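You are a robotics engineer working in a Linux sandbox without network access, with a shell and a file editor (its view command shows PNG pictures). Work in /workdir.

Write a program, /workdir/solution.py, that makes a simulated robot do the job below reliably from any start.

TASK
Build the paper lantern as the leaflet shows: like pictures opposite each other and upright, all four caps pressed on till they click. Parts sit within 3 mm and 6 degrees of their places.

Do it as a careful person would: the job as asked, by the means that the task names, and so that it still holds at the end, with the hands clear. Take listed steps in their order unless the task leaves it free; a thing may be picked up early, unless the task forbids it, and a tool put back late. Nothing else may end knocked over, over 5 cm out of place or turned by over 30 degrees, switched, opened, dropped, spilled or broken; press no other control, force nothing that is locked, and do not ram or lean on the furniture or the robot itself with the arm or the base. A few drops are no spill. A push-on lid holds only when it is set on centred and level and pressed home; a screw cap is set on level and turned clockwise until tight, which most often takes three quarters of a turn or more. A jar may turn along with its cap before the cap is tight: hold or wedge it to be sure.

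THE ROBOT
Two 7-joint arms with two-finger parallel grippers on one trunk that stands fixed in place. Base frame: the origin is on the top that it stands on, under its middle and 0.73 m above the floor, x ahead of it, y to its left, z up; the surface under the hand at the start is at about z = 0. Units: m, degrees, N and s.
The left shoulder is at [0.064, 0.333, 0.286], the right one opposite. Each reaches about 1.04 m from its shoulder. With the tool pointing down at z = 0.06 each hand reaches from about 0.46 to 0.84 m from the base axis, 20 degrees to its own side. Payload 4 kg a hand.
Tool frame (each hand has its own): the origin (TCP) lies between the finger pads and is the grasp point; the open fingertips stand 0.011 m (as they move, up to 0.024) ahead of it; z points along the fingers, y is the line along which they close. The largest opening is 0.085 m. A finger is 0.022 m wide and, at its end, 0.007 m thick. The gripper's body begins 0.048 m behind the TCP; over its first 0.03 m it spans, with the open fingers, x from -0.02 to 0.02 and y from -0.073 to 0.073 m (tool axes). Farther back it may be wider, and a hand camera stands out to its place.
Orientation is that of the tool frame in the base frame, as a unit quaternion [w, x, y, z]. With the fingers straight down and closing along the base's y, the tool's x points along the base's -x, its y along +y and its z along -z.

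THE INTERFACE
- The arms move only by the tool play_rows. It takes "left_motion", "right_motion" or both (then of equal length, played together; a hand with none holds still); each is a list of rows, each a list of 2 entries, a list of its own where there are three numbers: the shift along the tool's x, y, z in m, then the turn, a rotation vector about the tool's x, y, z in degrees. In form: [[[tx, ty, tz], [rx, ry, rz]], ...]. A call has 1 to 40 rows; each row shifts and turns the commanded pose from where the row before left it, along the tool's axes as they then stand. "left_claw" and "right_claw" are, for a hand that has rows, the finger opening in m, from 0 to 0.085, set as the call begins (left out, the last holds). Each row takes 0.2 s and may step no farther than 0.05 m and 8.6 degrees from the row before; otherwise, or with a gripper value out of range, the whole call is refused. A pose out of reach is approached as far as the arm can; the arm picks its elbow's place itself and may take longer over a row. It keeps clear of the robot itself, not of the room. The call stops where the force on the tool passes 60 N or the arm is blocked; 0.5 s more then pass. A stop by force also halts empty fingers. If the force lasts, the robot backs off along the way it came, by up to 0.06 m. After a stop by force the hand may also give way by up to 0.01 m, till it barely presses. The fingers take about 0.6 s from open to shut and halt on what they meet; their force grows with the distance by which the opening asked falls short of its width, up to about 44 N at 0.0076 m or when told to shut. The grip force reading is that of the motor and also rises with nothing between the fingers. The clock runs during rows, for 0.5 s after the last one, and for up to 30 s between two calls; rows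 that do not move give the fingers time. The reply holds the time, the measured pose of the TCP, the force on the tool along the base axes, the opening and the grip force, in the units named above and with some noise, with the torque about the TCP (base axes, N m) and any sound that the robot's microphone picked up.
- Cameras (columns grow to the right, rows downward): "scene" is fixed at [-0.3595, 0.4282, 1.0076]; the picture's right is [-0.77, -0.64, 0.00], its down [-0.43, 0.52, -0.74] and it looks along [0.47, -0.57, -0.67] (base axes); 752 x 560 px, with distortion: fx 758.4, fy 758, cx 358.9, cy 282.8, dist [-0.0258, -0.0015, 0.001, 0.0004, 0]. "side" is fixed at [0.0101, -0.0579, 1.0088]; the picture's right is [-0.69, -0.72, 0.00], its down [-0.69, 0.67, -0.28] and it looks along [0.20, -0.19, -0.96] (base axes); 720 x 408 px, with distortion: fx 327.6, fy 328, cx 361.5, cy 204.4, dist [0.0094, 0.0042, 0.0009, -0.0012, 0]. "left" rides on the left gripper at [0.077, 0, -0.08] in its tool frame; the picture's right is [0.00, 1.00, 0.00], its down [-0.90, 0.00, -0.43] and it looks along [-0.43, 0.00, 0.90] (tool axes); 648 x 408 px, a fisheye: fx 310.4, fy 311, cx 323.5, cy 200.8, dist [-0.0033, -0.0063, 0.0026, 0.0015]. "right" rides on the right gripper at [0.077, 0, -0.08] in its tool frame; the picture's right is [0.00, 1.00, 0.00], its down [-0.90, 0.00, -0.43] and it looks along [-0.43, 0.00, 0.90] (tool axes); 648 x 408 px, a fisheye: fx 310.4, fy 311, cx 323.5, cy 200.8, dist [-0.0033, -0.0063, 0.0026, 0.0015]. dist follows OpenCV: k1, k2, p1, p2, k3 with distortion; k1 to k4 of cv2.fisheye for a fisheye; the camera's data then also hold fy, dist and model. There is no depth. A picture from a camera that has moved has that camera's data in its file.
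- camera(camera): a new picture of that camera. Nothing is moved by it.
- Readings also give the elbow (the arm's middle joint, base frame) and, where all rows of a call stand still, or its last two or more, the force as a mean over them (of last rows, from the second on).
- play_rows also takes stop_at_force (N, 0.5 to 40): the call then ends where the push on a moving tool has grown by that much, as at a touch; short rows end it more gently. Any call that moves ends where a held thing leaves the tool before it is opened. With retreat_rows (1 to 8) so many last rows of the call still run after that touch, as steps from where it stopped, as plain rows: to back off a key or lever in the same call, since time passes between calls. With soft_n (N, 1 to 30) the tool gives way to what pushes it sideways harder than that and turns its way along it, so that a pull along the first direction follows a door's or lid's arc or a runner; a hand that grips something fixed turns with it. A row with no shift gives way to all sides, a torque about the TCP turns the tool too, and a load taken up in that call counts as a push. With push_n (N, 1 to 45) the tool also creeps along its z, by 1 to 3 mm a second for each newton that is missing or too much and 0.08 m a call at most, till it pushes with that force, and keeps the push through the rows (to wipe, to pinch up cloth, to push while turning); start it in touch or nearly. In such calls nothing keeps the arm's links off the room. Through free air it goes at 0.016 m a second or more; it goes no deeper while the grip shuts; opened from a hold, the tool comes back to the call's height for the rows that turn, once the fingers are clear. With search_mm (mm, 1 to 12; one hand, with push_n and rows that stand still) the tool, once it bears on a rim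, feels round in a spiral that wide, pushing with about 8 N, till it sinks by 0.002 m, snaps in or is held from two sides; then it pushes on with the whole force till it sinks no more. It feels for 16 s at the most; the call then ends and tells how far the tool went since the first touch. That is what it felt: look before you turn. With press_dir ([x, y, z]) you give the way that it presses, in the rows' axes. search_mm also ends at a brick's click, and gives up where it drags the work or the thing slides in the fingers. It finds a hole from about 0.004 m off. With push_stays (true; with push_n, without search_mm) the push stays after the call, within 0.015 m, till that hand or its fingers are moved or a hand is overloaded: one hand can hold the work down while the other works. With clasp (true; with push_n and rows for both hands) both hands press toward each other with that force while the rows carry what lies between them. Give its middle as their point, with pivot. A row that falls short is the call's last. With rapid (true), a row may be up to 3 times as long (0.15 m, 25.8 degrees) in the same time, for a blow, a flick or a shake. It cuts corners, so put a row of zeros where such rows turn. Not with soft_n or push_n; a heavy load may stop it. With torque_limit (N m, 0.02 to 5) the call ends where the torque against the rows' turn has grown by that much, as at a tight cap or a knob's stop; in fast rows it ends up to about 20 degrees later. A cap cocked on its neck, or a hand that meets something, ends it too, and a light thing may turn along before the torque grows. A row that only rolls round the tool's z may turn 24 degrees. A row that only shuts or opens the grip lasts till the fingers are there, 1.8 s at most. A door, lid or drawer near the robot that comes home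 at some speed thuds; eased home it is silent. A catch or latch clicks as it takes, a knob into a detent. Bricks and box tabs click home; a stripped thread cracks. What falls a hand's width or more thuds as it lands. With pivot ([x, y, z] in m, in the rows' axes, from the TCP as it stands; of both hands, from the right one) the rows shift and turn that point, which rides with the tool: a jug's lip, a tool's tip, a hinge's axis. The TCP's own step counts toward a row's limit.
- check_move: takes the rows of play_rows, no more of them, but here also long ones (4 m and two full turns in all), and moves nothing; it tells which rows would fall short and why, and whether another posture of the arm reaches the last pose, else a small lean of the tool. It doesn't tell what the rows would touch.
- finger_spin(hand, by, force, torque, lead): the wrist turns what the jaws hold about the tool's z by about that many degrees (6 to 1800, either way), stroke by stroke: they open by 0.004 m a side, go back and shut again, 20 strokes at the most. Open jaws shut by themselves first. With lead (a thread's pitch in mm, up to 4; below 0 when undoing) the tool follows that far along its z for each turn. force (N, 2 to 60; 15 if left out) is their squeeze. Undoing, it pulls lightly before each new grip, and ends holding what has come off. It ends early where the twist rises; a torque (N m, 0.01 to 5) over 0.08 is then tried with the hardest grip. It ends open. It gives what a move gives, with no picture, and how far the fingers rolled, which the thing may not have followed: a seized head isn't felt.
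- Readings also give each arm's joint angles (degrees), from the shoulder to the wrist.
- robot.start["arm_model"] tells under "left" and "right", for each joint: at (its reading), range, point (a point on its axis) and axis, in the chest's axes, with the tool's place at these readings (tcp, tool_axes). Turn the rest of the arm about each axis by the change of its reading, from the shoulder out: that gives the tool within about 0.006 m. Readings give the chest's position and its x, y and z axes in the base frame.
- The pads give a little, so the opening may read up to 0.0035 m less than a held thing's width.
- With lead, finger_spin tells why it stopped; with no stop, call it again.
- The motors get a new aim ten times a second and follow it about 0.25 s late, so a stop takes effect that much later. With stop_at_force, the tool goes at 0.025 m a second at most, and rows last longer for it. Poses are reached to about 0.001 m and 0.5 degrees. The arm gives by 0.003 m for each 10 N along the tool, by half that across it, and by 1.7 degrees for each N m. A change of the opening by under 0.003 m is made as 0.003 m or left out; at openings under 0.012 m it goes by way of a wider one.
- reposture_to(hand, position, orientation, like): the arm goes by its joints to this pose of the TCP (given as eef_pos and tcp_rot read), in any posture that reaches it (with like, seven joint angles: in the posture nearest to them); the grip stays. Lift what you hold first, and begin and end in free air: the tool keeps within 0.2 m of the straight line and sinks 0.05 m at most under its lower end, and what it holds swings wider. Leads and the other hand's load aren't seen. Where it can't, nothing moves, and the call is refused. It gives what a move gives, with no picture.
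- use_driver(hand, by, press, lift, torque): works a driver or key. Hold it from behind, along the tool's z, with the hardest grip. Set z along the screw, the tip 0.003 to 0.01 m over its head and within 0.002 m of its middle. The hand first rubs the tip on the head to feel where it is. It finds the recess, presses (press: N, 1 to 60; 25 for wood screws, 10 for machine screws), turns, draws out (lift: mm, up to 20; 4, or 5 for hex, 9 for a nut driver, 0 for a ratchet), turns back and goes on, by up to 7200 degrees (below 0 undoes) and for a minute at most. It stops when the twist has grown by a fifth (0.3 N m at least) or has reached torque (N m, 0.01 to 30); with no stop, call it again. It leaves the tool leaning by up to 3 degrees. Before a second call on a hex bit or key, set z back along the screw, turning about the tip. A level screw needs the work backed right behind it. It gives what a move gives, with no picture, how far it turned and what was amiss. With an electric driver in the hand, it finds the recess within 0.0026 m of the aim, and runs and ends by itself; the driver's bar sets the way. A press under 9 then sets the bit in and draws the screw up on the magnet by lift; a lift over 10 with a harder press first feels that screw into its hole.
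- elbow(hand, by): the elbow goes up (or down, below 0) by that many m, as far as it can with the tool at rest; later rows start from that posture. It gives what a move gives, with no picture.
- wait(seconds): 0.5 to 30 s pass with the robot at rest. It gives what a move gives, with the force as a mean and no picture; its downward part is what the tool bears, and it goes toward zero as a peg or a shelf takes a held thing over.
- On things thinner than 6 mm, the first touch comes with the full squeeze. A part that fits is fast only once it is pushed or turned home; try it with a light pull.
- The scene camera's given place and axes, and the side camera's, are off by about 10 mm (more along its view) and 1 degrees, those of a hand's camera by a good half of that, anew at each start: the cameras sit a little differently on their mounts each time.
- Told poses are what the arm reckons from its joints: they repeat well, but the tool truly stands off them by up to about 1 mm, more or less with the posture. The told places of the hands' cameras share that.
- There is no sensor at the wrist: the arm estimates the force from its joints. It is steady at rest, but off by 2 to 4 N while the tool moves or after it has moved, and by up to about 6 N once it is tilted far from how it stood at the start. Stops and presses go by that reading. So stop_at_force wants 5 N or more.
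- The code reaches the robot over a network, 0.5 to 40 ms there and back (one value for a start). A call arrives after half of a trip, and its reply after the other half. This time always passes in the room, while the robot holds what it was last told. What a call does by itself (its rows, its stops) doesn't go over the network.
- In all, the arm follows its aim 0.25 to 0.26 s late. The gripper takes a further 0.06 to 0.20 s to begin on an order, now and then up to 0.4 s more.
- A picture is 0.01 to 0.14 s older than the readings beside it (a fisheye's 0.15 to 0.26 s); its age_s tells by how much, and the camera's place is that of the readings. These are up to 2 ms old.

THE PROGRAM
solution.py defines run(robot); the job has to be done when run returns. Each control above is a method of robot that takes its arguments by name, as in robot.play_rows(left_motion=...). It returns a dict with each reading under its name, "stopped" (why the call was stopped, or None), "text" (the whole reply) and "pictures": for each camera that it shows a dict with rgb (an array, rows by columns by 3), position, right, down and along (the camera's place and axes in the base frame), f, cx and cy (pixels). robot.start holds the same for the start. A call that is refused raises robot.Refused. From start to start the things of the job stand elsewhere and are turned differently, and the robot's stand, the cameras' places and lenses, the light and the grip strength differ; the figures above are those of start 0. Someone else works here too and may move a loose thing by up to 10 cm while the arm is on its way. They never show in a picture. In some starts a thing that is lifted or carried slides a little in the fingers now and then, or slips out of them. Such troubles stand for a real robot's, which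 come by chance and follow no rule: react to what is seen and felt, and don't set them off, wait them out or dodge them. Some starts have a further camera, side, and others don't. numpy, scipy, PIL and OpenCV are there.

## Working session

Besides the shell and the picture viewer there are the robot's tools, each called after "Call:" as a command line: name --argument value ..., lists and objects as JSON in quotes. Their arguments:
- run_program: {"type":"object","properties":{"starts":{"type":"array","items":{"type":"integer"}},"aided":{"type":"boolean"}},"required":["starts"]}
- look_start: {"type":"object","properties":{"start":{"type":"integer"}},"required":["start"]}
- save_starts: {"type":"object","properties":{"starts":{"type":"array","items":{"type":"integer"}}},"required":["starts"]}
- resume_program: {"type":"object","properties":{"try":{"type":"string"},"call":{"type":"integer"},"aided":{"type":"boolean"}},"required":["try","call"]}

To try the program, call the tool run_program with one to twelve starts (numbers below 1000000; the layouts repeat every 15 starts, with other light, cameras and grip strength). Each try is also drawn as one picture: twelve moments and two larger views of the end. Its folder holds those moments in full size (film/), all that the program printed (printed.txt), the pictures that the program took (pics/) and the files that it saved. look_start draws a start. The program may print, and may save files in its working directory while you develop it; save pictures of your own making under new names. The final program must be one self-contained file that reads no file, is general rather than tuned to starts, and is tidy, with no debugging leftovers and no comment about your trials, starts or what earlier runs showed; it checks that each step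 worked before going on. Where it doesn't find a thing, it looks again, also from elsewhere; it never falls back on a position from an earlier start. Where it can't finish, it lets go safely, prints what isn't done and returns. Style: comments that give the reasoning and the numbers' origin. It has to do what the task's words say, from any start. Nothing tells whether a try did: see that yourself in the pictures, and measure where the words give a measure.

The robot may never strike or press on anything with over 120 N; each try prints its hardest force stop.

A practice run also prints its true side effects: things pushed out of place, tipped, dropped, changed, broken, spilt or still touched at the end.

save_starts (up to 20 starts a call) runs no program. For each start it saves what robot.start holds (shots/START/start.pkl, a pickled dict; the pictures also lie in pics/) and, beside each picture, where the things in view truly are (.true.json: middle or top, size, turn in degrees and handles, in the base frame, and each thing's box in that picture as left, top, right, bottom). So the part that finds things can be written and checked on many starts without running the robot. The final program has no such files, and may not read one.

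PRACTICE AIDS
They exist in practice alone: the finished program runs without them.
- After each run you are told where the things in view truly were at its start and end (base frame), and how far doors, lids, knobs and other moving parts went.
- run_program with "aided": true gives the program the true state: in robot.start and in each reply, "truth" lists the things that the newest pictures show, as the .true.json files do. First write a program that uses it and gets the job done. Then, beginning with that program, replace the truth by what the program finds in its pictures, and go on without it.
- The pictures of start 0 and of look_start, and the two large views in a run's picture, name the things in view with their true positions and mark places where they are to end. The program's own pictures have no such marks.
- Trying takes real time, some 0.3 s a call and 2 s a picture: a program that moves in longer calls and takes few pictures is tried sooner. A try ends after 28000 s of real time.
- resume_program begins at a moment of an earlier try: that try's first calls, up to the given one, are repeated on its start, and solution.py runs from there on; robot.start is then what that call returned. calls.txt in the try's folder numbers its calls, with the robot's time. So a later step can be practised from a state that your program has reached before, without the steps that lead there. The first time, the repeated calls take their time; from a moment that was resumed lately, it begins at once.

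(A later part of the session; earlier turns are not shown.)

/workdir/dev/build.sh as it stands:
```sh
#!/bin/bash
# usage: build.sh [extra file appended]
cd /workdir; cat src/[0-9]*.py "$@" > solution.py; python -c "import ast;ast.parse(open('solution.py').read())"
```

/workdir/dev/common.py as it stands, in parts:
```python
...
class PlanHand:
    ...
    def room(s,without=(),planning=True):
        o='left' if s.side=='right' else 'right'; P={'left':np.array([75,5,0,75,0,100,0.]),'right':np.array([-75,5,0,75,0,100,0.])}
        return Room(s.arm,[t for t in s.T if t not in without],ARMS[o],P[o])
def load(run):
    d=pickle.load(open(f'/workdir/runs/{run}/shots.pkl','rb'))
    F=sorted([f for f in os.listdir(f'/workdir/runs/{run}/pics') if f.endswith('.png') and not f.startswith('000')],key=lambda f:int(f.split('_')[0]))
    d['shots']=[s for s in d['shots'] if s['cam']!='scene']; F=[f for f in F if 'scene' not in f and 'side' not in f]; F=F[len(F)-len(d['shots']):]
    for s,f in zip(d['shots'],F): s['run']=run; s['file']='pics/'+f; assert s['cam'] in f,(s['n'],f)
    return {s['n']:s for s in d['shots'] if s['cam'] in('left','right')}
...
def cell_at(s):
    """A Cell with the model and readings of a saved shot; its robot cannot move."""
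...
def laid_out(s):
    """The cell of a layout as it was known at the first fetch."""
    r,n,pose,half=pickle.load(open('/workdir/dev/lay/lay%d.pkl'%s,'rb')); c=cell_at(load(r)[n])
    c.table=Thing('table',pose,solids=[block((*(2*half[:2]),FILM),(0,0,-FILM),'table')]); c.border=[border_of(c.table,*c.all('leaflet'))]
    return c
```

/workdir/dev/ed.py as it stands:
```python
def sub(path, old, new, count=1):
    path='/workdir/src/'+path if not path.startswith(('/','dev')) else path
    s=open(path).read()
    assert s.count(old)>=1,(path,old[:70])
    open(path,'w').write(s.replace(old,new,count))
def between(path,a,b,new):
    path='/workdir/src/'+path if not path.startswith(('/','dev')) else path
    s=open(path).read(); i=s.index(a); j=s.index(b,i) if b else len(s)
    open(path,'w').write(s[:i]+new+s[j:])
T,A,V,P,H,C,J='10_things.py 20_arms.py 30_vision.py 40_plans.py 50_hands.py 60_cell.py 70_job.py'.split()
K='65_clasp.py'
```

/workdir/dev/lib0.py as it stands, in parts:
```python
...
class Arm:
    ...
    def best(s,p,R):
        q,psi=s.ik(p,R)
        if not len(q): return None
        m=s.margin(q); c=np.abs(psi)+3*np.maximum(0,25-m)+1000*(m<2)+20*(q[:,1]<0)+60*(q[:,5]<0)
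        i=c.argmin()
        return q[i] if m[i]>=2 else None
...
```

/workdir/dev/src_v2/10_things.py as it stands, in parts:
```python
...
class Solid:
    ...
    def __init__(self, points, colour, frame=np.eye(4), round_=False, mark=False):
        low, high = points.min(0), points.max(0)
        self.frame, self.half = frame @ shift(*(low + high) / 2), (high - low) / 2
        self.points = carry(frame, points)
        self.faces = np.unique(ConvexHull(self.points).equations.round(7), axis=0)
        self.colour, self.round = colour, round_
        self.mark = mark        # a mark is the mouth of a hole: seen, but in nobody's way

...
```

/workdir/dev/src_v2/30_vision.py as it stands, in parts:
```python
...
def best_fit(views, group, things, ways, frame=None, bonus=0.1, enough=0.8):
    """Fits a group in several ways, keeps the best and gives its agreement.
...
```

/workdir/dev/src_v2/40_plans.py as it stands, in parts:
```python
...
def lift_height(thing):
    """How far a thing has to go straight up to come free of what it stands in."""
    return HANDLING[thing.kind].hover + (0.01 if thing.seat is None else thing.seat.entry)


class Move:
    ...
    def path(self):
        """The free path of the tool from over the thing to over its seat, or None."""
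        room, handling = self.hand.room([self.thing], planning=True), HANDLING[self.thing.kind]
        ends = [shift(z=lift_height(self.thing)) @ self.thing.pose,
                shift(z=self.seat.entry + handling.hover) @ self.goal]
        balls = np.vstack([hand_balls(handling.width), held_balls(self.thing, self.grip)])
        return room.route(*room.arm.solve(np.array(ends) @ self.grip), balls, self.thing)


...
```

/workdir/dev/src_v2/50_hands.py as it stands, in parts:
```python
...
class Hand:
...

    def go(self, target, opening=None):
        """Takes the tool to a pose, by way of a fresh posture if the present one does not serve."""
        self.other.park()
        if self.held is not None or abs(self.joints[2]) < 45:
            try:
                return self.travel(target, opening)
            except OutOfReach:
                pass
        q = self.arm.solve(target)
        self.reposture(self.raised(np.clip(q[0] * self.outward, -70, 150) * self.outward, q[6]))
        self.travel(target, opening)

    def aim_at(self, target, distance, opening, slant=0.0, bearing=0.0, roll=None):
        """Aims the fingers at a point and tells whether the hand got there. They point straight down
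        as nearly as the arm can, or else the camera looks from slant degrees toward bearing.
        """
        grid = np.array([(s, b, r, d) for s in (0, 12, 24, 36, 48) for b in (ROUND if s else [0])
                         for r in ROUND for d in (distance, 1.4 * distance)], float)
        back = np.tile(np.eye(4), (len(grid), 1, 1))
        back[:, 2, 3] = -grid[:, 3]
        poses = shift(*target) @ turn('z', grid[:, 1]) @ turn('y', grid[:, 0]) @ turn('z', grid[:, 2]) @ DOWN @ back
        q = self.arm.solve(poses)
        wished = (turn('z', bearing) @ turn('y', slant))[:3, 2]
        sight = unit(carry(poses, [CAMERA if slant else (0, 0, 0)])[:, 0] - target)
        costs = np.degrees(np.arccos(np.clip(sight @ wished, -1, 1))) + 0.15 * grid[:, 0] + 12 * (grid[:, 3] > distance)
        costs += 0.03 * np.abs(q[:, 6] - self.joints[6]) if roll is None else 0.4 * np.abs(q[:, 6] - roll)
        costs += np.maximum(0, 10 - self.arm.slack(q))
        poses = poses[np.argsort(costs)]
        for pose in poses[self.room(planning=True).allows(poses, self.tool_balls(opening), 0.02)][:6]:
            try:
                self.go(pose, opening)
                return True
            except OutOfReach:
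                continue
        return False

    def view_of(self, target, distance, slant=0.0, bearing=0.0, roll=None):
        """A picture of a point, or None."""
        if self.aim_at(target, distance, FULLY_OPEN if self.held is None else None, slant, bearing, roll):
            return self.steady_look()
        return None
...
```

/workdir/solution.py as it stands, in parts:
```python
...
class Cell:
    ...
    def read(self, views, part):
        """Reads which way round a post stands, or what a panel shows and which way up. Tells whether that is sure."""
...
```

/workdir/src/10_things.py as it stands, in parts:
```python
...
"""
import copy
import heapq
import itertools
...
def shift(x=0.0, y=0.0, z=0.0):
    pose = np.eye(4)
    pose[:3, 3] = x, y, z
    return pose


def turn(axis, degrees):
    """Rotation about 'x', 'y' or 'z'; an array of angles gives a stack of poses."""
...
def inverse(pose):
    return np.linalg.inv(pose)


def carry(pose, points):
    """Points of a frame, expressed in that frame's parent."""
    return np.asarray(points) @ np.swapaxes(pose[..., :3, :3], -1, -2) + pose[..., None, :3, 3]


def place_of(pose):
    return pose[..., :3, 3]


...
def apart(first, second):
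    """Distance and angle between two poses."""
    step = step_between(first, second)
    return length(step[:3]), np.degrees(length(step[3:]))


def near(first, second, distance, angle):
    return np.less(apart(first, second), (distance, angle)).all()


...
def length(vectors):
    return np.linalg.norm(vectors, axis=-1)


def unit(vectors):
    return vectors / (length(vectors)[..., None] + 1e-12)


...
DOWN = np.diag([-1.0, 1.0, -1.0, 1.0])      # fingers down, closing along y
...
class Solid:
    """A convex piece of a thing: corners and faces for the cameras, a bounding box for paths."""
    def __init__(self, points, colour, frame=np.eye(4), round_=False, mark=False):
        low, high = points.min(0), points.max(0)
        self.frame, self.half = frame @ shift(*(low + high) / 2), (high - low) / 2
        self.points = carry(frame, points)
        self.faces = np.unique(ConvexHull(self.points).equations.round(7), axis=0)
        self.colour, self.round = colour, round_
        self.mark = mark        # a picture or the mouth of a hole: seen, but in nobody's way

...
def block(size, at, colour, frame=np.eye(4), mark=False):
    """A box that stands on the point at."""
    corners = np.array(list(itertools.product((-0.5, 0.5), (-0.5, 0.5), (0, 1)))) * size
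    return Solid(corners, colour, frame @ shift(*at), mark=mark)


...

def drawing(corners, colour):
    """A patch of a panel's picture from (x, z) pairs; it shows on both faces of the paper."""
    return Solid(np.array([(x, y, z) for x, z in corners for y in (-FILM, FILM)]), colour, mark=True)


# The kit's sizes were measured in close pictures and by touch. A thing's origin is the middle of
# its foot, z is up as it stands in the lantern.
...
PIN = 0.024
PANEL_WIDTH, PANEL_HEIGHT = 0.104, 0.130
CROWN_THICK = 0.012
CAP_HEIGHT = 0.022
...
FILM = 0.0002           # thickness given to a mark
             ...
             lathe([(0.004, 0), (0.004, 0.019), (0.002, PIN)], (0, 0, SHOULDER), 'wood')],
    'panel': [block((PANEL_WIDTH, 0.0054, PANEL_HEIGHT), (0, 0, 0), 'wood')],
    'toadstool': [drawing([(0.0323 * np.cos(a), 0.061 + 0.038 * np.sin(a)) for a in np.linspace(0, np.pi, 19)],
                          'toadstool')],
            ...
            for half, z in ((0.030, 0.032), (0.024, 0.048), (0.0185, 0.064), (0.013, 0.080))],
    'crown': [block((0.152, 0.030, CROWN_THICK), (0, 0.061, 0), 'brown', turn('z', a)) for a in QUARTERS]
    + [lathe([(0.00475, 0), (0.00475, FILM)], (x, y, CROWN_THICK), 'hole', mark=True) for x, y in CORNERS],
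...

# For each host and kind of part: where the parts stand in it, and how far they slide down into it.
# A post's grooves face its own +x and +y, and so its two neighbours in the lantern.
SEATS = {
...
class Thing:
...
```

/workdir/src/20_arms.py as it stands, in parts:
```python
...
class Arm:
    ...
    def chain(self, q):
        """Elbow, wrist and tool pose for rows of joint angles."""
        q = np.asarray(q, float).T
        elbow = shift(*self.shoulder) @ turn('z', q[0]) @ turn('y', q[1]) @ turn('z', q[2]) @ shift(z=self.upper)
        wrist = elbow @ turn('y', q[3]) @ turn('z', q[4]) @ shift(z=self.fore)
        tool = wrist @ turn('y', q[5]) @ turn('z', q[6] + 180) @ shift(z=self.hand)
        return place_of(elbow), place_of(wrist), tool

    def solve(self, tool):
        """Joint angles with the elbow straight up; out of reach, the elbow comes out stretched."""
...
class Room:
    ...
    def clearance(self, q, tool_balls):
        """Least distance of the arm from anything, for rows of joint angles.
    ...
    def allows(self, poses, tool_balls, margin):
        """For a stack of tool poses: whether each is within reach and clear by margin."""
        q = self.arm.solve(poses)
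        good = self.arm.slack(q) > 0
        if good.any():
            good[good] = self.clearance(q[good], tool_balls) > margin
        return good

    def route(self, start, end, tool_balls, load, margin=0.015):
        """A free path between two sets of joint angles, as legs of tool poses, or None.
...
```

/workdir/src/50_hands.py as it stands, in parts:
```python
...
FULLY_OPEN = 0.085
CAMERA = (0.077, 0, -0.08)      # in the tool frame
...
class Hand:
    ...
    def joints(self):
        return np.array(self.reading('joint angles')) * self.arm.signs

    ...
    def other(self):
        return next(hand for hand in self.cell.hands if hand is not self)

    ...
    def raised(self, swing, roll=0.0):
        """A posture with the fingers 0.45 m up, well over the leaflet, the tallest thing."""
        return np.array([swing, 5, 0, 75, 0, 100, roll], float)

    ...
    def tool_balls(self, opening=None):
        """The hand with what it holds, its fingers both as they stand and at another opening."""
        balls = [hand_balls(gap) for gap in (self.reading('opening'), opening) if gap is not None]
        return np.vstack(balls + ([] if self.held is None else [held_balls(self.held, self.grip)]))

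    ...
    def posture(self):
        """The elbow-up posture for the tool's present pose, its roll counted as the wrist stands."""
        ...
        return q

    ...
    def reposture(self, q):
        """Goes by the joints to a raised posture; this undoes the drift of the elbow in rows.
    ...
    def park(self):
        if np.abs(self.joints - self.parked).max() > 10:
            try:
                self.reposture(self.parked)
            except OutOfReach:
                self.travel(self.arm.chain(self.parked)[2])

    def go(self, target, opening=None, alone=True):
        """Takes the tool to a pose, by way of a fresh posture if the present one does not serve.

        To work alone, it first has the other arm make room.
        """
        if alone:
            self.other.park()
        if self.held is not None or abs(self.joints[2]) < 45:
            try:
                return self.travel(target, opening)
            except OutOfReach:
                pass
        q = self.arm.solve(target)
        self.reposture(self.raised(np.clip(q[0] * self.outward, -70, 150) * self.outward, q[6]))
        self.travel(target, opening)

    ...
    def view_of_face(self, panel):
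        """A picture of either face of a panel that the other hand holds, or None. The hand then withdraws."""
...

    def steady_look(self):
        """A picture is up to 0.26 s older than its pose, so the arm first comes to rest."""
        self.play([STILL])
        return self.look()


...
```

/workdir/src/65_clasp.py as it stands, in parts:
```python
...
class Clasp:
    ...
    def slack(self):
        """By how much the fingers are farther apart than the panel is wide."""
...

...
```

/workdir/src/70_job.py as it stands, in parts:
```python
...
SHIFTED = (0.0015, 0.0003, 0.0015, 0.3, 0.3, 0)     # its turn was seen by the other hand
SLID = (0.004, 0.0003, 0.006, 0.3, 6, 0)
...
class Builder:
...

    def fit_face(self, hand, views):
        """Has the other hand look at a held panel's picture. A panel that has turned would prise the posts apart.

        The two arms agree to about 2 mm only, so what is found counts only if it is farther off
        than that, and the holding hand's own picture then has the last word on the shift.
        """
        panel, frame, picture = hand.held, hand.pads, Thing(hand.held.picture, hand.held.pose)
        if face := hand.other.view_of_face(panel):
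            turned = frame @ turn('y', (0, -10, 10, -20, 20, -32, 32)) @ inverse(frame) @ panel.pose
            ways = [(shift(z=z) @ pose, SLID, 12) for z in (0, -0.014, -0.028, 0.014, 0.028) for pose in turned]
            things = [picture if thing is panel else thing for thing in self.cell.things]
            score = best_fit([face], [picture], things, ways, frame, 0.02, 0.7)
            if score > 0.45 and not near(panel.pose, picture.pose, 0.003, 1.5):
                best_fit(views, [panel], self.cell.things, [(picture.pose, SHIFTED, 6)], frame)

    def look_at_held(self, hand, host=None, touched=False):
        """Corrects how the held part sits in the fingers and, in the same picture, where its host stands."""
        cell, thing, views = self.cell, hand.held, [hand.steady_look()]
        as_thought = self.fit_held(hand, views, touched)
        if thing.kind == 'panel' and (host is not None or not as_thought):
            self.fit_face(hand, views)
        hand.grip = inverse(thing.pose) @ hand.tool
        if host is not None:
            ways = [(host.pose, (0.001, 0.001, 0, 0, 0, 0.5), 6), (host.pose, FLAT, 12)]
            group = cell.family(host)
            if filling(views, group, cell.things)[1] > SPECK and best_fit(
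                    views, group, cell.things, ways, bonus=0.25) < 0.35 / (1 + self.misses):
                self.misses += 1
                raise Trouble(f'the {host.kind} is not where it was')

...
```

```bash
cd /workdir && cat > /tmp/e.py <<'EOF'
import sys; sys.path.insert(0,'dev')
from ed import *
between(T,'def drawing(corners, colour):',"# The kit's sizes were measured",'')
between(T,"    'toadstool': [drawing(","    'crown': [block((0.152","")
sub(T,'''        self.mark = mark        # a picture or the mouth of a hole: seen, but in nobody's way''',
'''        self.mark = mark        # a mark is the mouth of a hole: seen, but in nobody's way''')
sub(T,'''PANEL_WIDTH, PANEL_HEIGHT = 0.104, 0.130
''','''PANEL_WIDTH, PANEL_THICK, PANEL_HEIGHT = 0.104, 0.0054, 0.130
PANEL_BAR = 0.009       # width of the frame round a panel's paper
''')
sub(T,"block((PANEL_WIDTH, 0.0054, PANEL_HEIGHT)","block((PANEL_WIDTH, PANEL_THICK, PANEL_HEIGHT)")
sub(T,'''
# For each host and kind of part''','''
# A panel's picture as convex patches of (x, z) corners: a toadstool's cap, a fir's four tiers.
PICTURES = {
    'toadstool': [[(0.0323 * np.cos(angle), 0.061 + 0.038 * np.sin(angle)) for angle in np.linspace(0, np.pi, 19)]],
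    'fir': [[(-half, z), (half, z), (0, z + 0.0265)]
            for half, z in ((0.030, 0.032), (0.024, 0.048), (0.0185, 0.064), (0.013, 0.080))],
}


def face_of(picture):
    """A panel's solids in detail: its picture, which shows on both faces, its paper and its frame."""
    x, z = PANEL_WIDTH - PANEL_BAR, PANEL_HEIGHT - PANEL_BAR
    return ([Solid(np.array([(x, y, z) for x, z in patch for y in (-FILM, FILM)]), picture)
             for patch in PICTURES[picture]]
            + [block((x - PANEL_BAR, FILM, z - PANEL_BAR), (0, 0, PANEL_BAR), 'white')]
            + [block((PANEL_BAR, PANEL_THICK, PANEL_HEIGHT), (at, 0, 0), 'wood') for at in (-x / 2, x / 2)]
            + [block((PANEL_WIDTH, PANEL_THICK, PANEL_BAR), (0, 0, at), 'wood') for at in (0, z)])


# For each host and kind of part''')
between(J,'    def fit_face(self, hand, views):','    def look_at_held(self, hand','''    def fit_face(self, hand, views):
        """Has the other hand look at a held panel's face. One that has turned would prise the posts apart.

        The two arms agree to about 2 mm only, so what is found counts only if it is farther off
        than that, and the holding hand's own picture then has the last word on the shift.
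        """
        panel, frame = hand.held, hand.pads
        if view := hand.other.view_of_face(panel):
            face = Thing('panel', panel.pose, solids=face_of(panel.picture))
            things = [face if thing is panel else thing for thing in self.cell.things]
            turned = frame @ turn('y', (0, -10, 10, -20, 20, -32, 32)) @ inverse(frame) @ panel.pose
            ways = [(shift(z=z) @ pose, SLID, 12) for z in (0, -0.014, -0.028, 0.014, 0.028) for pose in turned]
            best_fit([view], [face], things, ways, frame, bonus=0.02)
            score = best_fit([view], [face], things, [(face.pose, SLID, 6)], frame)
            if score > 0.4 and not near(panel.pose, face.pose, 0.003, 1.5):
                best_fit(views, [panel], self.cell.things, [(face.pose, SHIFTED, 6)], frame)

''')
sub(T,"""    x, z = PANEL_WIDTH - PANEL_BAR, PANEL_HEIGHT - PANEL_BAR
""","""    across, up = PANEL_WIDTH - PANEL_BAR, PANEL_HEIGHT - PANEL_BAR
""")
sub(T,"block((x - PANEL_BAR, FILM, z - PANEL_BAR)","block((across - PANEL_BAR, FILM, up - PANEL_BAR)")
sub(T,"(at, 0, 0), 'wood') for at in (-x / 2, x / 2)]","(x, 0, 0), 'wood') for x in (-across / 2, across / 2)]")
sub(T,"(0, 0, at), 'wood') for at in (0, z)]","(0, 0, z), 'wood') for z in (0, up)]")
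sub(P,'''        ends = [shift(z=lift_height(self.thing)) @ self.thing.pose,
''','''        ends = [shift(z=lift_height(self.thing) * (self.hand.held is not self.thing)) @ self.thing.pose,
''')
EOF
python /tmp/e.py; cat src/20_arms.py | sed -n 120,248p
```

```text
        """Least distance of the arm from anything, for rows of joint angles.

        Parts far from the fingertips are known less well, so they are taken up to 8 mm larger.
        """
        arm, n = self.arm, len(tool_balls)
        points, radii = arm.balls(q.reshape(-1, 7), tool_balls)
        radii = radii + np.clip(0.25 * (radii - 0.008), 0, 0.008)
        gap = gaps_to(self.things, points, radii).min(-1)
        for start, end, radius in self.rods:
            gap = np.minimum(gap, (gap_to_rod(points, start, end, radius + self.ROBOT_GAP) - radii).min(-1))
        own = gap_to_rod(points[:, :n], arm.foot, arm.shoulder, 0.048)
        own = np.minimum(own, gap_to_rod(points[:, :n], arm.shoulder, points[:, n + 5], Arm.THICK))
        return np.minimum(gap, (own - radii[:n]).min(-1)).reshape(q.shape[:-1])

    def allows(self, poses, tool_balls, margin):
        """For a stack of tool poses: whether each is within reach and clear by margin."""
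        q = self.arm.solve(poses)
        good = self.arm.slack(q) > 0
        if good.any():
            good[good] = self.clearance(q[good], tool_balls) > margin
        return good

    def route(self, start, end, tool_balls, load, margin=0.015):
        """A free path between two sets of joint angles, as legs of tool poses, or None.

        Legs are straight in joint space, which keeps them within the limits and bends them round
        the arm's own foot. Where an end lies closer to something than margin, the margin grows
        from there along the way.
        """
        arm, ends = self.arm, np.array([start, end])
        at_ends = np.minimum(self.clearance(ends, tool_balls), margin) - 0.001
        end_places = place_of(arm.chain(ends)[2])

        def free(q):
            away = length(place_of(arm.chain(q)[2])[:, None] - end_places) + 0.002 * np.abs(q[:, 6:] - ends[:, 6])
            return self.clearance(q, tool_balls) > np.minimum(margin, (at_ends + 0.15 * away).min(1))

        ways = itertools.chain(self.low_ways(start, end, tool_balls) if load else (),
                               self.detours(start, end), self.rambles(start, end, free))
        for base in (thing for thing in self.things if thing.kind == 'base' and load and load.kind == 'cap'):
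            ways = self.round_lantern(ways, base.place)
        for stops in ways:
            legs = [self.leg(a, b) for a, b in zip(stops, stops[1:])]
            q = np.vstack(legs)
            if free(q[::4]).all() and free(q).all():
                return [arm.chain(leg)[2] for leg in legs]
        return None

    def moved(self, q, by):
        """The posture with the tool shifted."""
        via = self.arm.solve(shift(*by) @ self.arm.chain(q)[2])
        via[6] = q[6] + wrap(via[6] - q[6])
        return via

    def lifted(self, q, height, out=0):
        """The posture with the tool at another height, and farther from the shoulder by out."""
        place = place_of(self.arm.chain(q)[2])
        return self.moved(q, unit((place - self.arm.shoulder) * (1, 1, 0)) * out + (0, 0, height - place[2]))

    def low_ways(self, start, end, tool_balls):
        """A load that has to go up goes along first and rises last, so that it does not fall far if it falls."""
        low, high = self.arm.chain([start, end])[2][:, 2, 3]
        for share, lift in itertools.product((0.8, 0.65, 0.5, 0.35), (0.025, 0.05)) if high > low + 0.1 else ():
            vias = np.array([self.lifted(start + share * (end - start), height) for height in (low + lift, high)])
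            if (self.arm.slack(vias) > 0).all() and self.clearance(vias.mean(0), tool_balls) > 0.03:
                yield start, self.lifted(start, low + lift), *vias, end

    def round_lantern(self, ways, middle):
        """A cap that fell into the lantern could not be got out, so a path over it is first tried bent round it."""
        for stops in ways:
            for number in range(1, len(stops)):
                q = self.leg(stops[number - 1], stops[number])
                off = (place_of(self.arm.chain(q)[2]) - middle) * (1, 1, 0)
                q, off = q[length(off).argmin()], off[length(off).argmin()]
                for out in (0.09, -0.09) if length(off) < 0.055 else ():
                    via = self.moved(q, out * unit(off) - off + (0, 0, 0.02))
                    if self.arm.slack(via) > 0:
                        yield *stops[:number], via, *stops[number:]
            yield stops

    def detours(self, start, end):
        """Plain paths as lists of stops: straight first, then lifted and bent outward more and more."""
        arm = self.arm

        def lifted(q, height, out=0):
            return self.lifted(q, max(height, arm.chain(q)[2][2, 3]), out)

        yield start, end
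        for height in np.arange(min(arm.chain(q)[2][2, 3] for q in (start, end)), 0.56, 0.035):
            first, last = lifted(start, height), lifted(end, height)
            choices = [[first], [last], [first, last]]
            for out in (0, 0.08, -0.08, 0.16, -0.16):
                half = lifted((start + end) / 2, height, out)
                choices += [[half], [first, half, last]]
            yield from ([start, *vias, end] for vias in choices if all(arm.slack(via) > 0 for via in vias))

    def rambles(self, start, end, free):
        """A path for tight places: trees grow from both ends toward chance postures until they meet."""
        chance, weights = np.random.default_rng(0), np.array([1, 1, 0, 1, 0.5, 0.5, 0.2])
        trees = [[[start]], [[end]]]            # each branch lists its stops from the root on

        def grow(tree, aim):
            branch = min(tree, key=lambda stops: length((stops[-1] - aim) * weights))
            leg = self.leg(branch[-1], aim)
            reached = np.argmin(np.r_[free(leg[1:]), False])
            tree += [branch + [leg[n]] for n in {reached // 2, reached} if n]
            return branch + [leg[reached]], reached == len(leg) - 1

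        for count in range(400):
            aim = start + (end - start) * chance.uniform() + chance.normal(0, 1, 7) * (20, 0, 0, 0, 10, 0, 25)
            aim[1], aim[3] = chance.uniform(-25, 55), 144 - abs(chance.normal(0, 40))
            aim[5] = 180 - aim[1] - aim[3] + chance.normal(10, 25)      # fingers roughly down
            if self.arm.slack(aim) > 0:
                one = grow(trees[count % 2], aim)[0]
                other, met = grow(trees[1 - count % 2], one[-1])
                if met:
                    stops, short = (one + other[::-1] if count % 2 == 0 else other + one[::-1]), [0]
                    while short[-1] < len(stops) - 1:
                        short.append(next((n for n in range(len(stops) - 1, short[-1], -1)
                                           if free(self.leg(stops[short[-1]], stops[n])).all()), short[-1] + 1))
                    yield [stops[n] for n in short]

    def leg(self, start, end):
        """Joint angles from start to end, about 15 mm or 5 degrees of the tool apart."""
        tool = self.arm.chain(np.linspace(start, end, 5))[2]
        count = max(length(np.diff(place_of(tool), axis=0)).sum() / 0.015, np.abs(end - start).max() / 5)
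        return np.linspace(start, end, int(count) + 2)
```

```bash
cd /workdir && sed -n '/^MOVE.*panel/,$p' runs/079_start2028/printed.txt | cut -c1-200 | tail -60 | head -45
```

```text
  REFUSED reposture_to it found no way there; nothing moved
Going on after this: no free path for the right hand
MOVE [449] t=544 left panel [ 0.387 -0.245  0.066] to base cost 177 lean 18/18 cpu 0.5
  REFUSED reposture_to it found no way there; nothing moved
Going on after this: no free path for the right hand
Going on after this: every way with the panel has failed once
MOVE [450] t=544 left panel [ 0.387 -0.245  0.066] to base cost 19 lean 18/18 cpu 0.0
  REFUSED reposture_to it found no way there; nothing moved
Going on after this: no free path for the right hand
MOVE [451] t=544 left panel [ 0.387 -0.245  0.066] to base cost 177 lean 18/18 cpu 0.6
  REFUSED reposture_to it found no way there; nothing moved
Going on after this: no free path for the right hand
Going on after this: every way with the panel has failed once
MOVE [452] t=544 left panel [ 0.387 -0.245  0.066] to base cost 19 lean 18/18 cpu 0.0
  REFUSED reposture_to it found no way there; nothing moved
Going on after this: no free path for the right hand
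MOVE [453] t=544 left panel [ 0.387 -0.245  0.066] to base cost 177 lean 18/18 cpu 0.5
  REFUSED reposture_to it found no way there; nothing moved
Going on after this: no free path for the right hand
Going on after this: every way with the panel has failed once
MOVE [454] t=544 left panel [ 0.387 -0.245  0.066] to base cost 19 lean 18/18 cpu 0.0
  REFUSED reposture_to it found no way there; nothing moved
Going on after this: no free path for the right hand
MOVE [455] t=544 left panel [ 0.387 -0.245  0.066] to base cost 177 lean 18/18 cpu 0.4
  REFUSED reposture_to it found no way there; nothing moved
Going on after this: no free path for the right hand
Going on after this: every way with the panel has failed once
MOVE [456] t=544 left panel [ 0.387 -0.245  0.066] to base cost 19 lean 18/18 cpu 0.0
  REFUSED reposture_to it found no way there; nothing moved
Going on after this: no free path for the right hand
MOVE [457] t=544 left panel [ 0.387 -0.245  0.066] to base cost 177 lean 18/18 cpu 0.5
  REFUSED reposture_to it found no way there; nothing moved
Going on after this: no free path for the right hand
Going on after this: every way with the panel has failed once
MOVE [458] t=544 left panel [ 0.387 -0.245  0.066] to base cost 19 lean 18/18 cpu 0.0
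  REFUSED reposture_to it found no way there; nothing moved
Going on after this: no free path for the right hand
MOVE [459] t=544 left panel [ 0.387 -0.245  0.066] to base cost 177 lean 18/18 cpu 0.4
  REFUSED reposture_to it found no way there; nothing moved
Going on after this: no free path for the right hand
Cannot finish: too many things went wrong
Not done: put in 1 toadstool panel, put in 2 fir panel, put in 1 crown, put in 4 cap
  [461] t=604.8 play_rows stopped in row 15 (left hand): the force on the tool changed [] [0.3869, -0.244, 0.1309] F [-0.5, 1.9, -0.1] 0.0051 40.7
END lantern base [0.468, 0.016, 0.013] 157.0 0
END battery candle [0.467, 0.017, 0.052] -85.0 0
```

```bash
cd /workdir && cat > /tmp/e.py <<'EOF'
import sys; sys.path.insert(0,'dev')
from ed import *
between(H,'    def go(self, target, opening=None, alone=True):','    def steady_look(self):','''    def go(self, target, opening=None):
        """Takes the tool to a pose, by way of a fresh posture if the present one does not serve.

        It first has the other arm make room.
        """
        self.other.park()
        if self.held is not None or abs(self.joints[2]) < 45:
            try:
                return self.travel(target, opening)
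            except OutOfReach:
                pass
        q = self.arm.solve(target)
        self.reposture(self.raised(np.clip(q[0] * self.outward, -70, 150) * self.outward, q[6]))
        self.travel(target, opening)

    def aims(self, target, distances, roll=None):
        """Tool poses that aim the fingers at a point, and how awkward each is; the first distance is the best."""
        grid = np.array([(s, b, r, d) for s in (0, 12, 24, 36, 48) for b in (ROUND if s else [0])
                         for r in ROUND for d in distances], float)
        back = np.tile(np.eye(4), (len(grid), 1, 1))
        back[:, 2, 3] = -grid[:, 3]
        poses = shift(*target) @ turn('z', grid[:, 1]) @ turn('y', grid[:, 0]) @ turn('z', grid[:, 2]) @ DOWN @ back
        q = self.arm.solve(poses)
        costs = 0.15 * grid[:, 0] + 30 * (grid[:, 3] / distances[0] - 1) + np.maximum(0, 10 - self.arm.slack(q))
        costs += 0.03 * np.abs(q[:, 6] - self.joints[6]) if roll is None else 0.4 * np.abs(q[:, 6] - roll)
        return poses, costs

    def aim_at(self, target, distance, opening, slant=0.0, bearing=0.0, roll=None):
        """Aims the fingers at a point and tells whether the hand got there. They point straight down
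        as nearly as the arm can, or else the camera looks from slant degrees toward bearing.
        """
        poses, costs = self.aims(target, (distance, 1.4 * distance), roll)
        wished = (turn('z', bearing) @ turn('y', slant))[:3, 2]
        sight = unit(carry(poses, [CAMERA if slant else (0, 0, 0)])[:, 0] - target)
        poses = poses[np.argsort(costs + np.degrees(np.arccos(np.clip(sight @ wished, -1, 1))))]
        for pose in poses[self.room(planning=True).allows(poses, self.tool_balls(opening), 0.02)][:6]:
            try:
                self.go(pose, opening)
                return True
            except OutOfReach:
                continue
        return False

    def view_of(self, target, distance, slant=0.0, bearing=0.0, roll=None):
        """A picture of a point, or None."""
        if self.aim_at(target, distance, FULLY_OPEN if self.held is None else None, slant, bearing, roll):
            return self.steady_look()
        return None

    def view_of_face(self, panel):
        """A picture of either face of a panel that the other hand holds, or None. The hand then goes back.

        It keeps to paths that it can retrace, as a swing by the joints might leave it behind the other arm.
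        """
        start, (poses, costs) = self.tool, self.aims(panel.middle, (0.2, 0.28, 0.38, 0.5))
        facing = np.abs(unit(carry(poses, [CAMERA])[:, 0] - panel.middle) @ panel.pose[:3, 1])
        costs += np.degrees(np.arccos(facing)) + 40 * length(place_of(poses - start))
        poses = poses[[number for number in np.argsort(costs) if facing[number] > 0.4]]
        for pose in poses[self.room().allows(poses, self.tool_balls(), 0.03)][:16:4]:
            try:
                self.travel(pose)
            except OutOfReach:
                continue
            view = self.steady_look()
            self.travel(start)
            return view
        return None

''')
EOF
python /tmp/e.py; dev/build.sh; grep -n "alone" src/*.py; ls runs | grep "^053\|^079\|^078\|^05[0-2]"; cat > /tmp/fv_av.py <<'EOF'
import sys; sys.path.insert(0,'/workdir/dev')
from common import *
seen=set()
for run in sorted(r for r in os.listdir('runs') if r[:3] in sys.argv[1:]):
    if not os.path.exists(f'runs/{run}/shots.pkl'): continue
    lay=int(run.split('start')[1])%15
    S=load(run); done=[]
    for n,s in S.items():
        k=s['held'][s['cam']=='right']
        if k is None or s['things'][k][0]!='panel' or 'look_at_held' not in s['tag']: continue
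        pl=s['things'][k][1][:3,3]
        if any(length(pl-d)<0.02 for d in done): continue
        done.append(pl)
        c=cell_at(s); hand=c.hands[s['cam']=='right']; o=hand.other; p=hand.held
        try: c.border=laid_out(lay).border
        except Exception as e: pass
        res=[]
        def travel(t,opening=None):
            legs=o.room().route(o.posture(),o.arm.solve(t),o.tool_balls(),None)
            res.append(legs and len(legs))
            if legs is None: raise OutOfReach
            eye=carry(t,[CAMERA])[0]; res.append('%.2f at %.2f'%(abs(unit(eye-p.middle)@p.pose[:3,1]),length(eye-p.middle))); raise KeyError
        o.travel=travel; t0=time.time()
        try: o.view_of_face(p)
        except KeyError: pass
        print(run,lay,n,s['cam'],pl,'deliver' if 'put_in' in s['tag'] else 'fetch',res,'%.1fs'%(time.time()-t0),flush=True)
EOF
OPENBLAS_NUM_THREADS=1 python /tmp/fv_av.py 053
```

```text
src/30_vision.py:306:    colour has to speak alone.
src/30_vision.py:411:        The best of each attitude are varied by less and less; colour alone can't tell which is right.
src/60_cell.py:188:        In a rough search the cameras are too far off for outlines, so colour alone counts.
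src/65_clasp.py:23:    is lifted and swung down. It is too thin to stand alone, so it is leant on a post of the
src/65_clasp.py:181:                hand.go(tool, 0, alone=hand is cell.hands[0])
050_start1009
051_start1009
052_start1009
053_start2014
053_start2015
053_start2016
053_start2017
053_start2019
053_start2021
053_start2022
053_start2025
078_start2023
078_start2024
078_start2026
078_start2027
079_start2028
079_start2029
079_start2030
079_start2031
053_start2014 4 389 left [0.099 0.024 0.066] fetch [2, '0.89 at 0.29'] 0.1s
053_start2014 4 394 left [ 0.047 -0.162  0.194] fetch [] 0.0s
053_start2014 4 442 left [0.237 0.019 0.066] fetch [None, 1, '0.76 at 0.37'] 2.9s
053_start2014 4 447 left [ 0.162 -0.175  0.195] fetch [] 0.0s
053_start2014 4 501 right [0.192 0.021 0.067] fetch [None, None, None] 7.0s
053_start2014 4 506 right [ 0.098 -0.226  0.195] fetch [1, '0.88 at 0.29'] 0.0s
053_start2014 4 561 left [0.147 0.025 0.066] fetch [1, '0.80 at 0.37'] 0.0s
053_start2014 4 567 left [ 0.112 -0.113  0.194] fetch [1, '0.73 at 0.29'] 0.0s
053_start2015 5 360 left [0.239 0.025 0.066] fetch [1, '0.89 at 0.29'] 0.0s
053_start2015 5 365 left [0.383 0.291 0.194] fetch [1, '0.88 at 0.29'] 0.0s
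053_start2015 5 416 right [0.118 0.083 0.066] fetch [1, '0.50 at 0.29'] 0.0s
053_start2015 5 422 right [0.423 0.181 0.194] fetch [1, '0.88 at 0.29'] 0.0s
053_start2015 5 478 left [0.159 0.063 0.066] fetch [1, '0.89 at 0.29'] 0.0s
053_start2015 5 483 left [0.348 0.217 0.194] fetch [2, '0.88 at 0.29'] 0.3s
053_start2015 5 533 left [0.2   0.044 0.066] fetch [1, '0.89 at 0.29'] 0.0s
053_start2015 5 538 left [0.458 0.256 0.194] fetch [2, '0.88 at 0.29'] 0.3s
053_start2016 6 381 right [ 0.464 -0.281  0.066] fetch [2, '0.80 at 0.29'] 0.6s
053_start2016 6 386 right [0.372 0.035 0.195] fetch [1, '0.87 at 0.29'] 0.0s
053_start2016 6 437 right [ 0.597 -0.291  0.066] fetch [2, '0.80 at 0.29'] 0.1s
053_start2016 6 442 right [ 0.399 -0.077  0.195] fetch [1, '0.87 at 0.29'] 0.0s
053_start2016 6 492 right [ 0.553 -0.288  0.066] fetch [2, '0.79 at 0.29'] 0.5s
053_start2016 6 497 right [ 0.33  -0.034  0.195] fetch [2, '0.65 at 0.29'] 0.6s
053_start2016 6 548 right [ 0.504 -0.285  0.066] fetch [4, '0.80 at 0.29'] 0.2s
053_start2016 6 553 right [ 0.44  -0.008  0.195] fetch [2, '0.87 at 0.29'] 0.3s
053_start2017 7 441 right [0.213 0.32  0.067] fetch [] 0.0s
053_start2017 7 446 right [ 0.197 -0.034  0.195] fetch [1, '0.89 at 0.29'] 0.0s
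053_start2017 7 501 left [0.344 0.3   0.066] fetch [2, '0.77 at 0.29'] 0.5s
053_start2017 7 506 left [0.19  0.081 0.195] fetch [1, '0.89 at 0.29'] 0.0s
053_start2017 7 557 left [0.299 0.306 0.066] fetch [1, '0.55 at 0.29'] 0.0s
053_start2017 7 562 left [0.252 0.026 0.195] fetch [2, '0.80 at 0.29'] 2.0s
053_start2017 7 615 right [0.254 0.312 0.066] fetch [1, '0.69 at 0.29'] 0.0s
053_start2017 7 620 right [0.136 0.019 0.196] fetch [1, '0.80 at 0.29'] 0.0s
053_start2019 9 366 right [ 0.435 -0.26   0.067] fetch [2, '0.75 at 0.29'] 0.5s
053_start2019 9 371 right [ 0.525 -0.113  0.195] fetch [1, '0.87 at 0.29'] 0.0s
053_start2019 9 426 left [ 0.301 -0.268  0.065] fetch [1, '0.49 at 0.29'] 0.0s
053_start2019 9 432 left [ 0.497 -0.001  0.196] fetch [1, '0.86 at 0.29'] 0.0s
053_start2019 9 489 right [ 0.389 -0.262  0.066] fetch [2, '0.66 at 0.29'] 0.1s
053_start2019 9 493 right [ 0.456 -0.072  0.195] fetch [2, '0.87 at 0.29'] 0.3s
053_start2019 9 543 right [ 0.345 -0.266  0.066] fetch [2, '0.66 at 0.37'] 0.4s
053_start2019 9 548 right [ 0.566 -0.043  0.194] fetch [2, '0.87 at 0.29'] 0.3s
053_start2021 11 402 right [ 0.475 -0.491  0.066] fetch [1, '0.67 at 0.29'] 0.0s
053_start2021 11 407 right [ 0.358 -0.239  0.196] fetch [2, '0.82 at 0.29'] 0.3s
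053_start2021 11 479 right [ 0.566 -0.392  0.066] fetch [1, '0.66 at 0.29'] 0.0s
053_start2021 11 484 right [ 0.427 -0.331  0.195] fetch [2, '0.82 at 0.29'] 0.2s
053_start2021 11 533 right [ 0.536 -0.424  0.066] fetch [1, '0.67 at 0.29'] 0.0s
053_start2021 11 538 right [ 0.438 -0.25   0.195] fetch [1, '0.82 at 0.29'] 0.0s
053_start2021 11 586 right [ 0.504 -0.458  0.066] fetch [1, '0.67 at 0.29'] 0.0s
053_start2021 11 591 right [ 0.347 -0.32   0.196] fetch [1, '0.83 at 0.29'] 0.0s
053_start2022 12 369 left [ 0.073 -0.153  0.066] fetch [] 0.0s
053_start2022 12 374 left [ 0.332 -0.264  0.195] fetch [None, 1, '0.55 at 0.29'] 3.0s
053_start2022 12 430 right [ 0.169 -0.057  0.066] fetch [1, '0.86 at 0.29'] 0.0s
053_start2022 12 435 right [ 0.398 -0.358  0.196] fetch [1, '0.89 at 0.29'] 0.0s
053_start2022 12 485 right [ 0.106 -0.122  0.066] fetch [1, '0.84 at 0.37'] 0.0s
053_start2022 12 491 right [ 0.318 -0.345  0.194] fetch [1, '0.81 at 0.29'] 0.0s
053_start2022 12 542 right [ 0.137 -0.09   0.065] fetch [1, '0.85 at 0.37'] 0.0s
053_start2022 12 547 right [ 0.413 -0.279  0.195] fetch [1, '0.81 at 0.29'] 0.0s
053_start2025 0 369 left [0.202 0.03  0.066] fetch [1, '0.79 at 0.29'] 0.0s
053_start2025 0 374 left [ 0.248 -0.135  0.195] fetch [1, '0.89 at 0.29'] 0.0s
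053_start2025 0 427 left [0.336 0.024 0.066] fetch [1, '0.77 at 0.37'] 0.0s
053_start2025 0 432 left [ 0.296 -0.24   0.194] fetch [1, '0.81 at 0.29'] 0.0s
053_start2025 0 478 left [0.246 0.029 0.065] fetch [1, '0.79 at 0.29'] 0.0s
053_start2025 0 483 left [ 0.218 -0.212  0.194] fetch [] 0.0s
053_start2025 0 539 right [0.289 0.028 0.065] fetch [1, '0.76 at 0.29'] 0.0s
053_start2025 0 543 right [ 0.324 -0.164  0.196] fetch [1, '0.73 at 0.29'] 0.0s
```

```bash
cd /workdir && sed -n 165,200p src/65_clasp.py; sed -n 88,119p src/20_arms.py; cat > /tmp/t.py <<'EOF'
import sys; sys.path.insert(0,'/workdir/dev')
from common import *
for run,n in (('053_start2014',394),('053_start2014',447),('053_start2017',441),('053_start2022',369),('053_start2025',483),('053_start2014',501)):
    s=load(run)[n]; c=cell_at(s); hand=c.hands[s['cam']=='right']; o=hand.other; p=hand.held
    poses,costs=o.aims(p.middle,(0.2,0.28,0.38,0.5)); facing=np.abs(unit(carry(poses,[CAMERA])[:,0]-p.middle)@p.pose[:3,1])
    q=o.arm.solve(poses); ok=o.arm.slack(q)>0; cl=o.room().clearance(q[ok],o.tool_balls())
    print(run,n,'reach',ok.sum(),'parked clear %.3f'%o.room().clearance(o.posture(),o.tool_balls()),[(m,(cl>m).sum(),np.round(facing[ok][cl>m].max(initial=0),2)) for m in (0,0.015,0.03)], hand.joints, o.joints)
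EOF
OPENBLAS_NUM_THREADS=1 python /tmp/t.py
```

```text
        return (left - right) @ self.state[0][:3, 0] / 2

    @property
    def slack(self):
        """By how much the fingers are farther apart than the panel is wide."""
        left, right = (place_of(hand.tool @ inverse(FLANK)) for hand in self.cell.hands)
        return (left - right) @ self.state[0][:3, 0] - self.span

    def come(self):
        """Brings the hands over the panel, one after the other, and looks whether it is still there."""
        cell, last = self.cell, self.ready - self.sense * self.range
        self.state = self.over(self.hub), self.first, APART
        stops = [self.state, (self.hub, self.first, 0), *self.carried(), (self.swing, self.twisted, 0),
                 *between((self.swing, self.ready, 0), (self.swing, last, 0), 4), (self.standing, last, 0)]
        try:
            for hand, tool in zip(cell.hands, self.tools(*self.state)):
                hand.go(tool, 0, alone=hand is cell.hands[0])
                hand.settle(tool)
            if not self.can_follow(stops):
                raise OutOfReach('the arms cannot clasp the panel that way')
        except OutOfReach:
            for hand, tool in zip(cell.hands, self.tools(*self.state)):
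                hand.barred.append(tool)
            raise
        if not cell.verify([hand.steady_look() for hand in cell.hands], self.thing):
            raise Trouble('the panel is not where it was')
        self.hub = self.thing.pose @ self.line @ turn('x', -self.tilt)

    def take(self):
        """Sets the fingers down beside the panel, and closes in till they stop coming and 4 mm more on each side."""
        self.move(gap=0.005)
        self.move(shift(z=0.015) @ self.hub)
        for hand, tool in zip(self.cell.hands, self.tools(self.hub, self.first, 0.005)):
            hand.settle(shift(z=0.008) @ tool)
            hand.creep(shift(z=-0.006) @ tool, 2)
        self.state = self.hub, self.first, 0.005
        """Degrees left to the nearest limit, after a reserve for the arm's own choice of elbow.

        A stretched elbow or wrist counts as a limit too: rows do not get through there.
        """
        low = np.maximum(self.low + (10, 5, 0, 0, 0, 0, 12), (-180, -180, -180, 15, -100, 15, -180))
        high = np.minimum(self.high - (10, 5, 0, 3, 0, 3, 12), (180, 180, 180, 180, 100, 180, 180))
        return np.minimum(q - low, high - q).min(-1)

    def balls(self, q, tool_balls):
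        """Centres (..., n, 3) and radii of hand, wrist, forearm and upper arm, in that order."""
        elbow, wrist, tool = self.chain(q)
        links = [wrist + (elbow - wrist) * t for t in np.linspace(0, 1, 6)]
        links += [elbow + (self.shoulder - elbow) * t for t in np.linspace(0, 1, 9)[1:-1]]
        return (np.concatenate([carry(tool, tool_balls[:, :3]), np.stack(links, -2)], -2),
                np.r_[tool_balls[:, 3], np.full(len(links), self.THICK)])


class Room:
    """What one arm has to keep clear of: the table, the things on it, the mast and both arms."""

    MAST = [(np.array([0, 0, 0.0]), np.array([0, 0, 0.05]), 0.055),           # clamp between the arms
            (np.array([0, 0, 0.08]), np.array([-0.22, 0, 1.0]), 0.03)]        # the mast leans back
    ROBOT_GAP = 0.01        # the arm's own guard wants more room than its outline takes

    def __init__(self, arm, things, other_arm, other_q):
        self.arm, self.things = arm, things
        elbow, wrist, tool = other_arm.chain(other_q)
        self.rods = self.MAST + [(other_arm.foot, other_arm.shoulder, Arm.THICK),
                                 (other_arm.shoulder, elbow, Arm.THICK), (elbow, wrist, Arm.THICK),
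                                 (wrist, place_of(tool) - 0.05 * tool[:3, 2], 0.09)]

    def clearance(self, q, tool_balls):
053_start2014 394 reach 196 parked clear 0.020 [(0, np.int64(11), np.float64(0.85)), (0.015, np.int64(0), np.float64(0.0)), (0.03, np.int64(0), np.float64(0.0))] [-75.4  25.8 -26.4  74.   11.5  82.8  -4.8] [-72.3   4.8  -3.5  75.2   0.6  99.9  -1. ]
053_start2014 447 reach 273 parked clear 0.024 [(0, np.int64(24), np.float64(0.89)), (0.015, np.int64(10), np.float64(0.89)), (0.03, np.int64(0), np.float64(0.0))] [-64.1  31.5 -27.   65.   13.7  86.7   8.1] [-72.3   4.8  -3.6  75.2   0.6  99.9  -1. ]
053_start2017 441 reach 907 parked clear -0.013 [(0, np.int64(0), np.float64(0.0)), (0.015, np.int64(0), np.float64(0.0)), (0.03, np.int64(0), np.float64(0.0))] [ 67.9  60.4  35.3  34.9 -30.1  89.9   5.4] [70.5  4.7  5.3 75.3 -0.5 99.8  0.9]
053_start2022 369 reach 924 parked clear -0.013 [(0, np.int64(0), np.float64(0.0)), (0.015, np.int64(0), np.float64(0.0)), (0.03, np.int64(0), np.float64(0.0))] [-83.   38.4   1.2  75.4  -9.8  78.9 146.2] [-71.7   4.9  -3.7  75.2   0.1 100.   -0.2]
053_start2025 483 reach 289 parked clear 0.040 [(0, np.int64(22), np.float64(0.85)), (0.015, np.int64(5), np.float64(0.48)), (0.03, np.int64(2), np.float64(0.37))] [-72.7  37.   -1.7  52.    0.9  91.5  -8.4] [-70.2   4.9  -5.9  75.2   0.7 100.   -1.1]
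053_start2014 501 reach 1005 parked clear 0.036 [(0, np.int64(73), np.float64(0.83)), (0.015, np.int64(35), np.float64(0.83)), (0.03, np.int64(11), np.float64(0.8))] [ 66.2  41.   16.1  78.8 -13.9  91.6  -3.8] [71.2  4.7  4.4 75.3 -0.2 99.8  0.5]
```

```bash
cd /workdir && cat > /tmp/e.py <<'EOF'
import sys; sys.path.insert(0,'dev')
from ed import *
sub(H,'''    def go(self, target, opening=None):
''','''    def go(self, target, opening=None, alone=True):
''')
sub(H,'''        It first has the other arm make room.
        """
        self.other.park()
''','''        To work alone, it first has the other arm make room.
        """
        if alone:
            self.other.park()
''')
sub(H,"self.tool_balls(), 0.03)][:16:4]","self.tool_balls(), 0.015)][:16:4]")
sub(H,'''        if np.abs(self.joints - self.parked).max() > 10:
            try:
                self.reposture(self.parked)
            except OutOfReach:
                self.travel(self.arm.chain(self.parked)[2])
''','''        """Takes the arm out of the other's way, unless that one stands in its way."""
        try:
            if np.abs(self.joints - self.parked).max() > 10:
                self.reposture(self.parked)
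        except OutOfReach:
            with contextlib.suppress(OutOfReach):
                self.travel(self.arm.chain(self.parked)[2])
''')
sub(H,'''            view = self.steady_look()
            self.travel(start)
            return view
''','''            view = self.steady_look()
            with contextlib.suppress(OutOfReach):
                self.travel(start)
            self.park()
            return view
''')
sub(T,"import copy\n","import contextlib\nimport copy\n")
EOF
python /tmp/e.py; grep -n "park()" src/*.py; grep -n "except OutOfReach:" -A1 src/*.py | grep -B1 pass
```

```text
src/50_hands.py:237:            self.other.park()
src/50_hands.py:298:            self.park()
src/60_cell.py:223:            hand.park()
src/70_job.py:421:            hand.park()
src/50_hands.py:241:            except OutOfReach:
src/50_hands.py-242-                pass
```

```bash
cd /workdir && cat > /tmp/e.py <<'EOF'
import sys; sys.path.insert(0,'dev')
from ed import *
sub(H,'''            try:
                return self.travel(target, opening)
            except OutOfReach:
                pass
''','''            with contextlib.suppress(OutOfReach):
                return self.travel(target, opening)
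''')
EOF
python /tmp/e.py; grep -n "fit_face\|fit_held" dev/trace.py; dev/build.sh dev/trace.py dev/twist.py; python -c "import ast;ast.parse(open('solution.py').read())"
```

```text
(no output)
```

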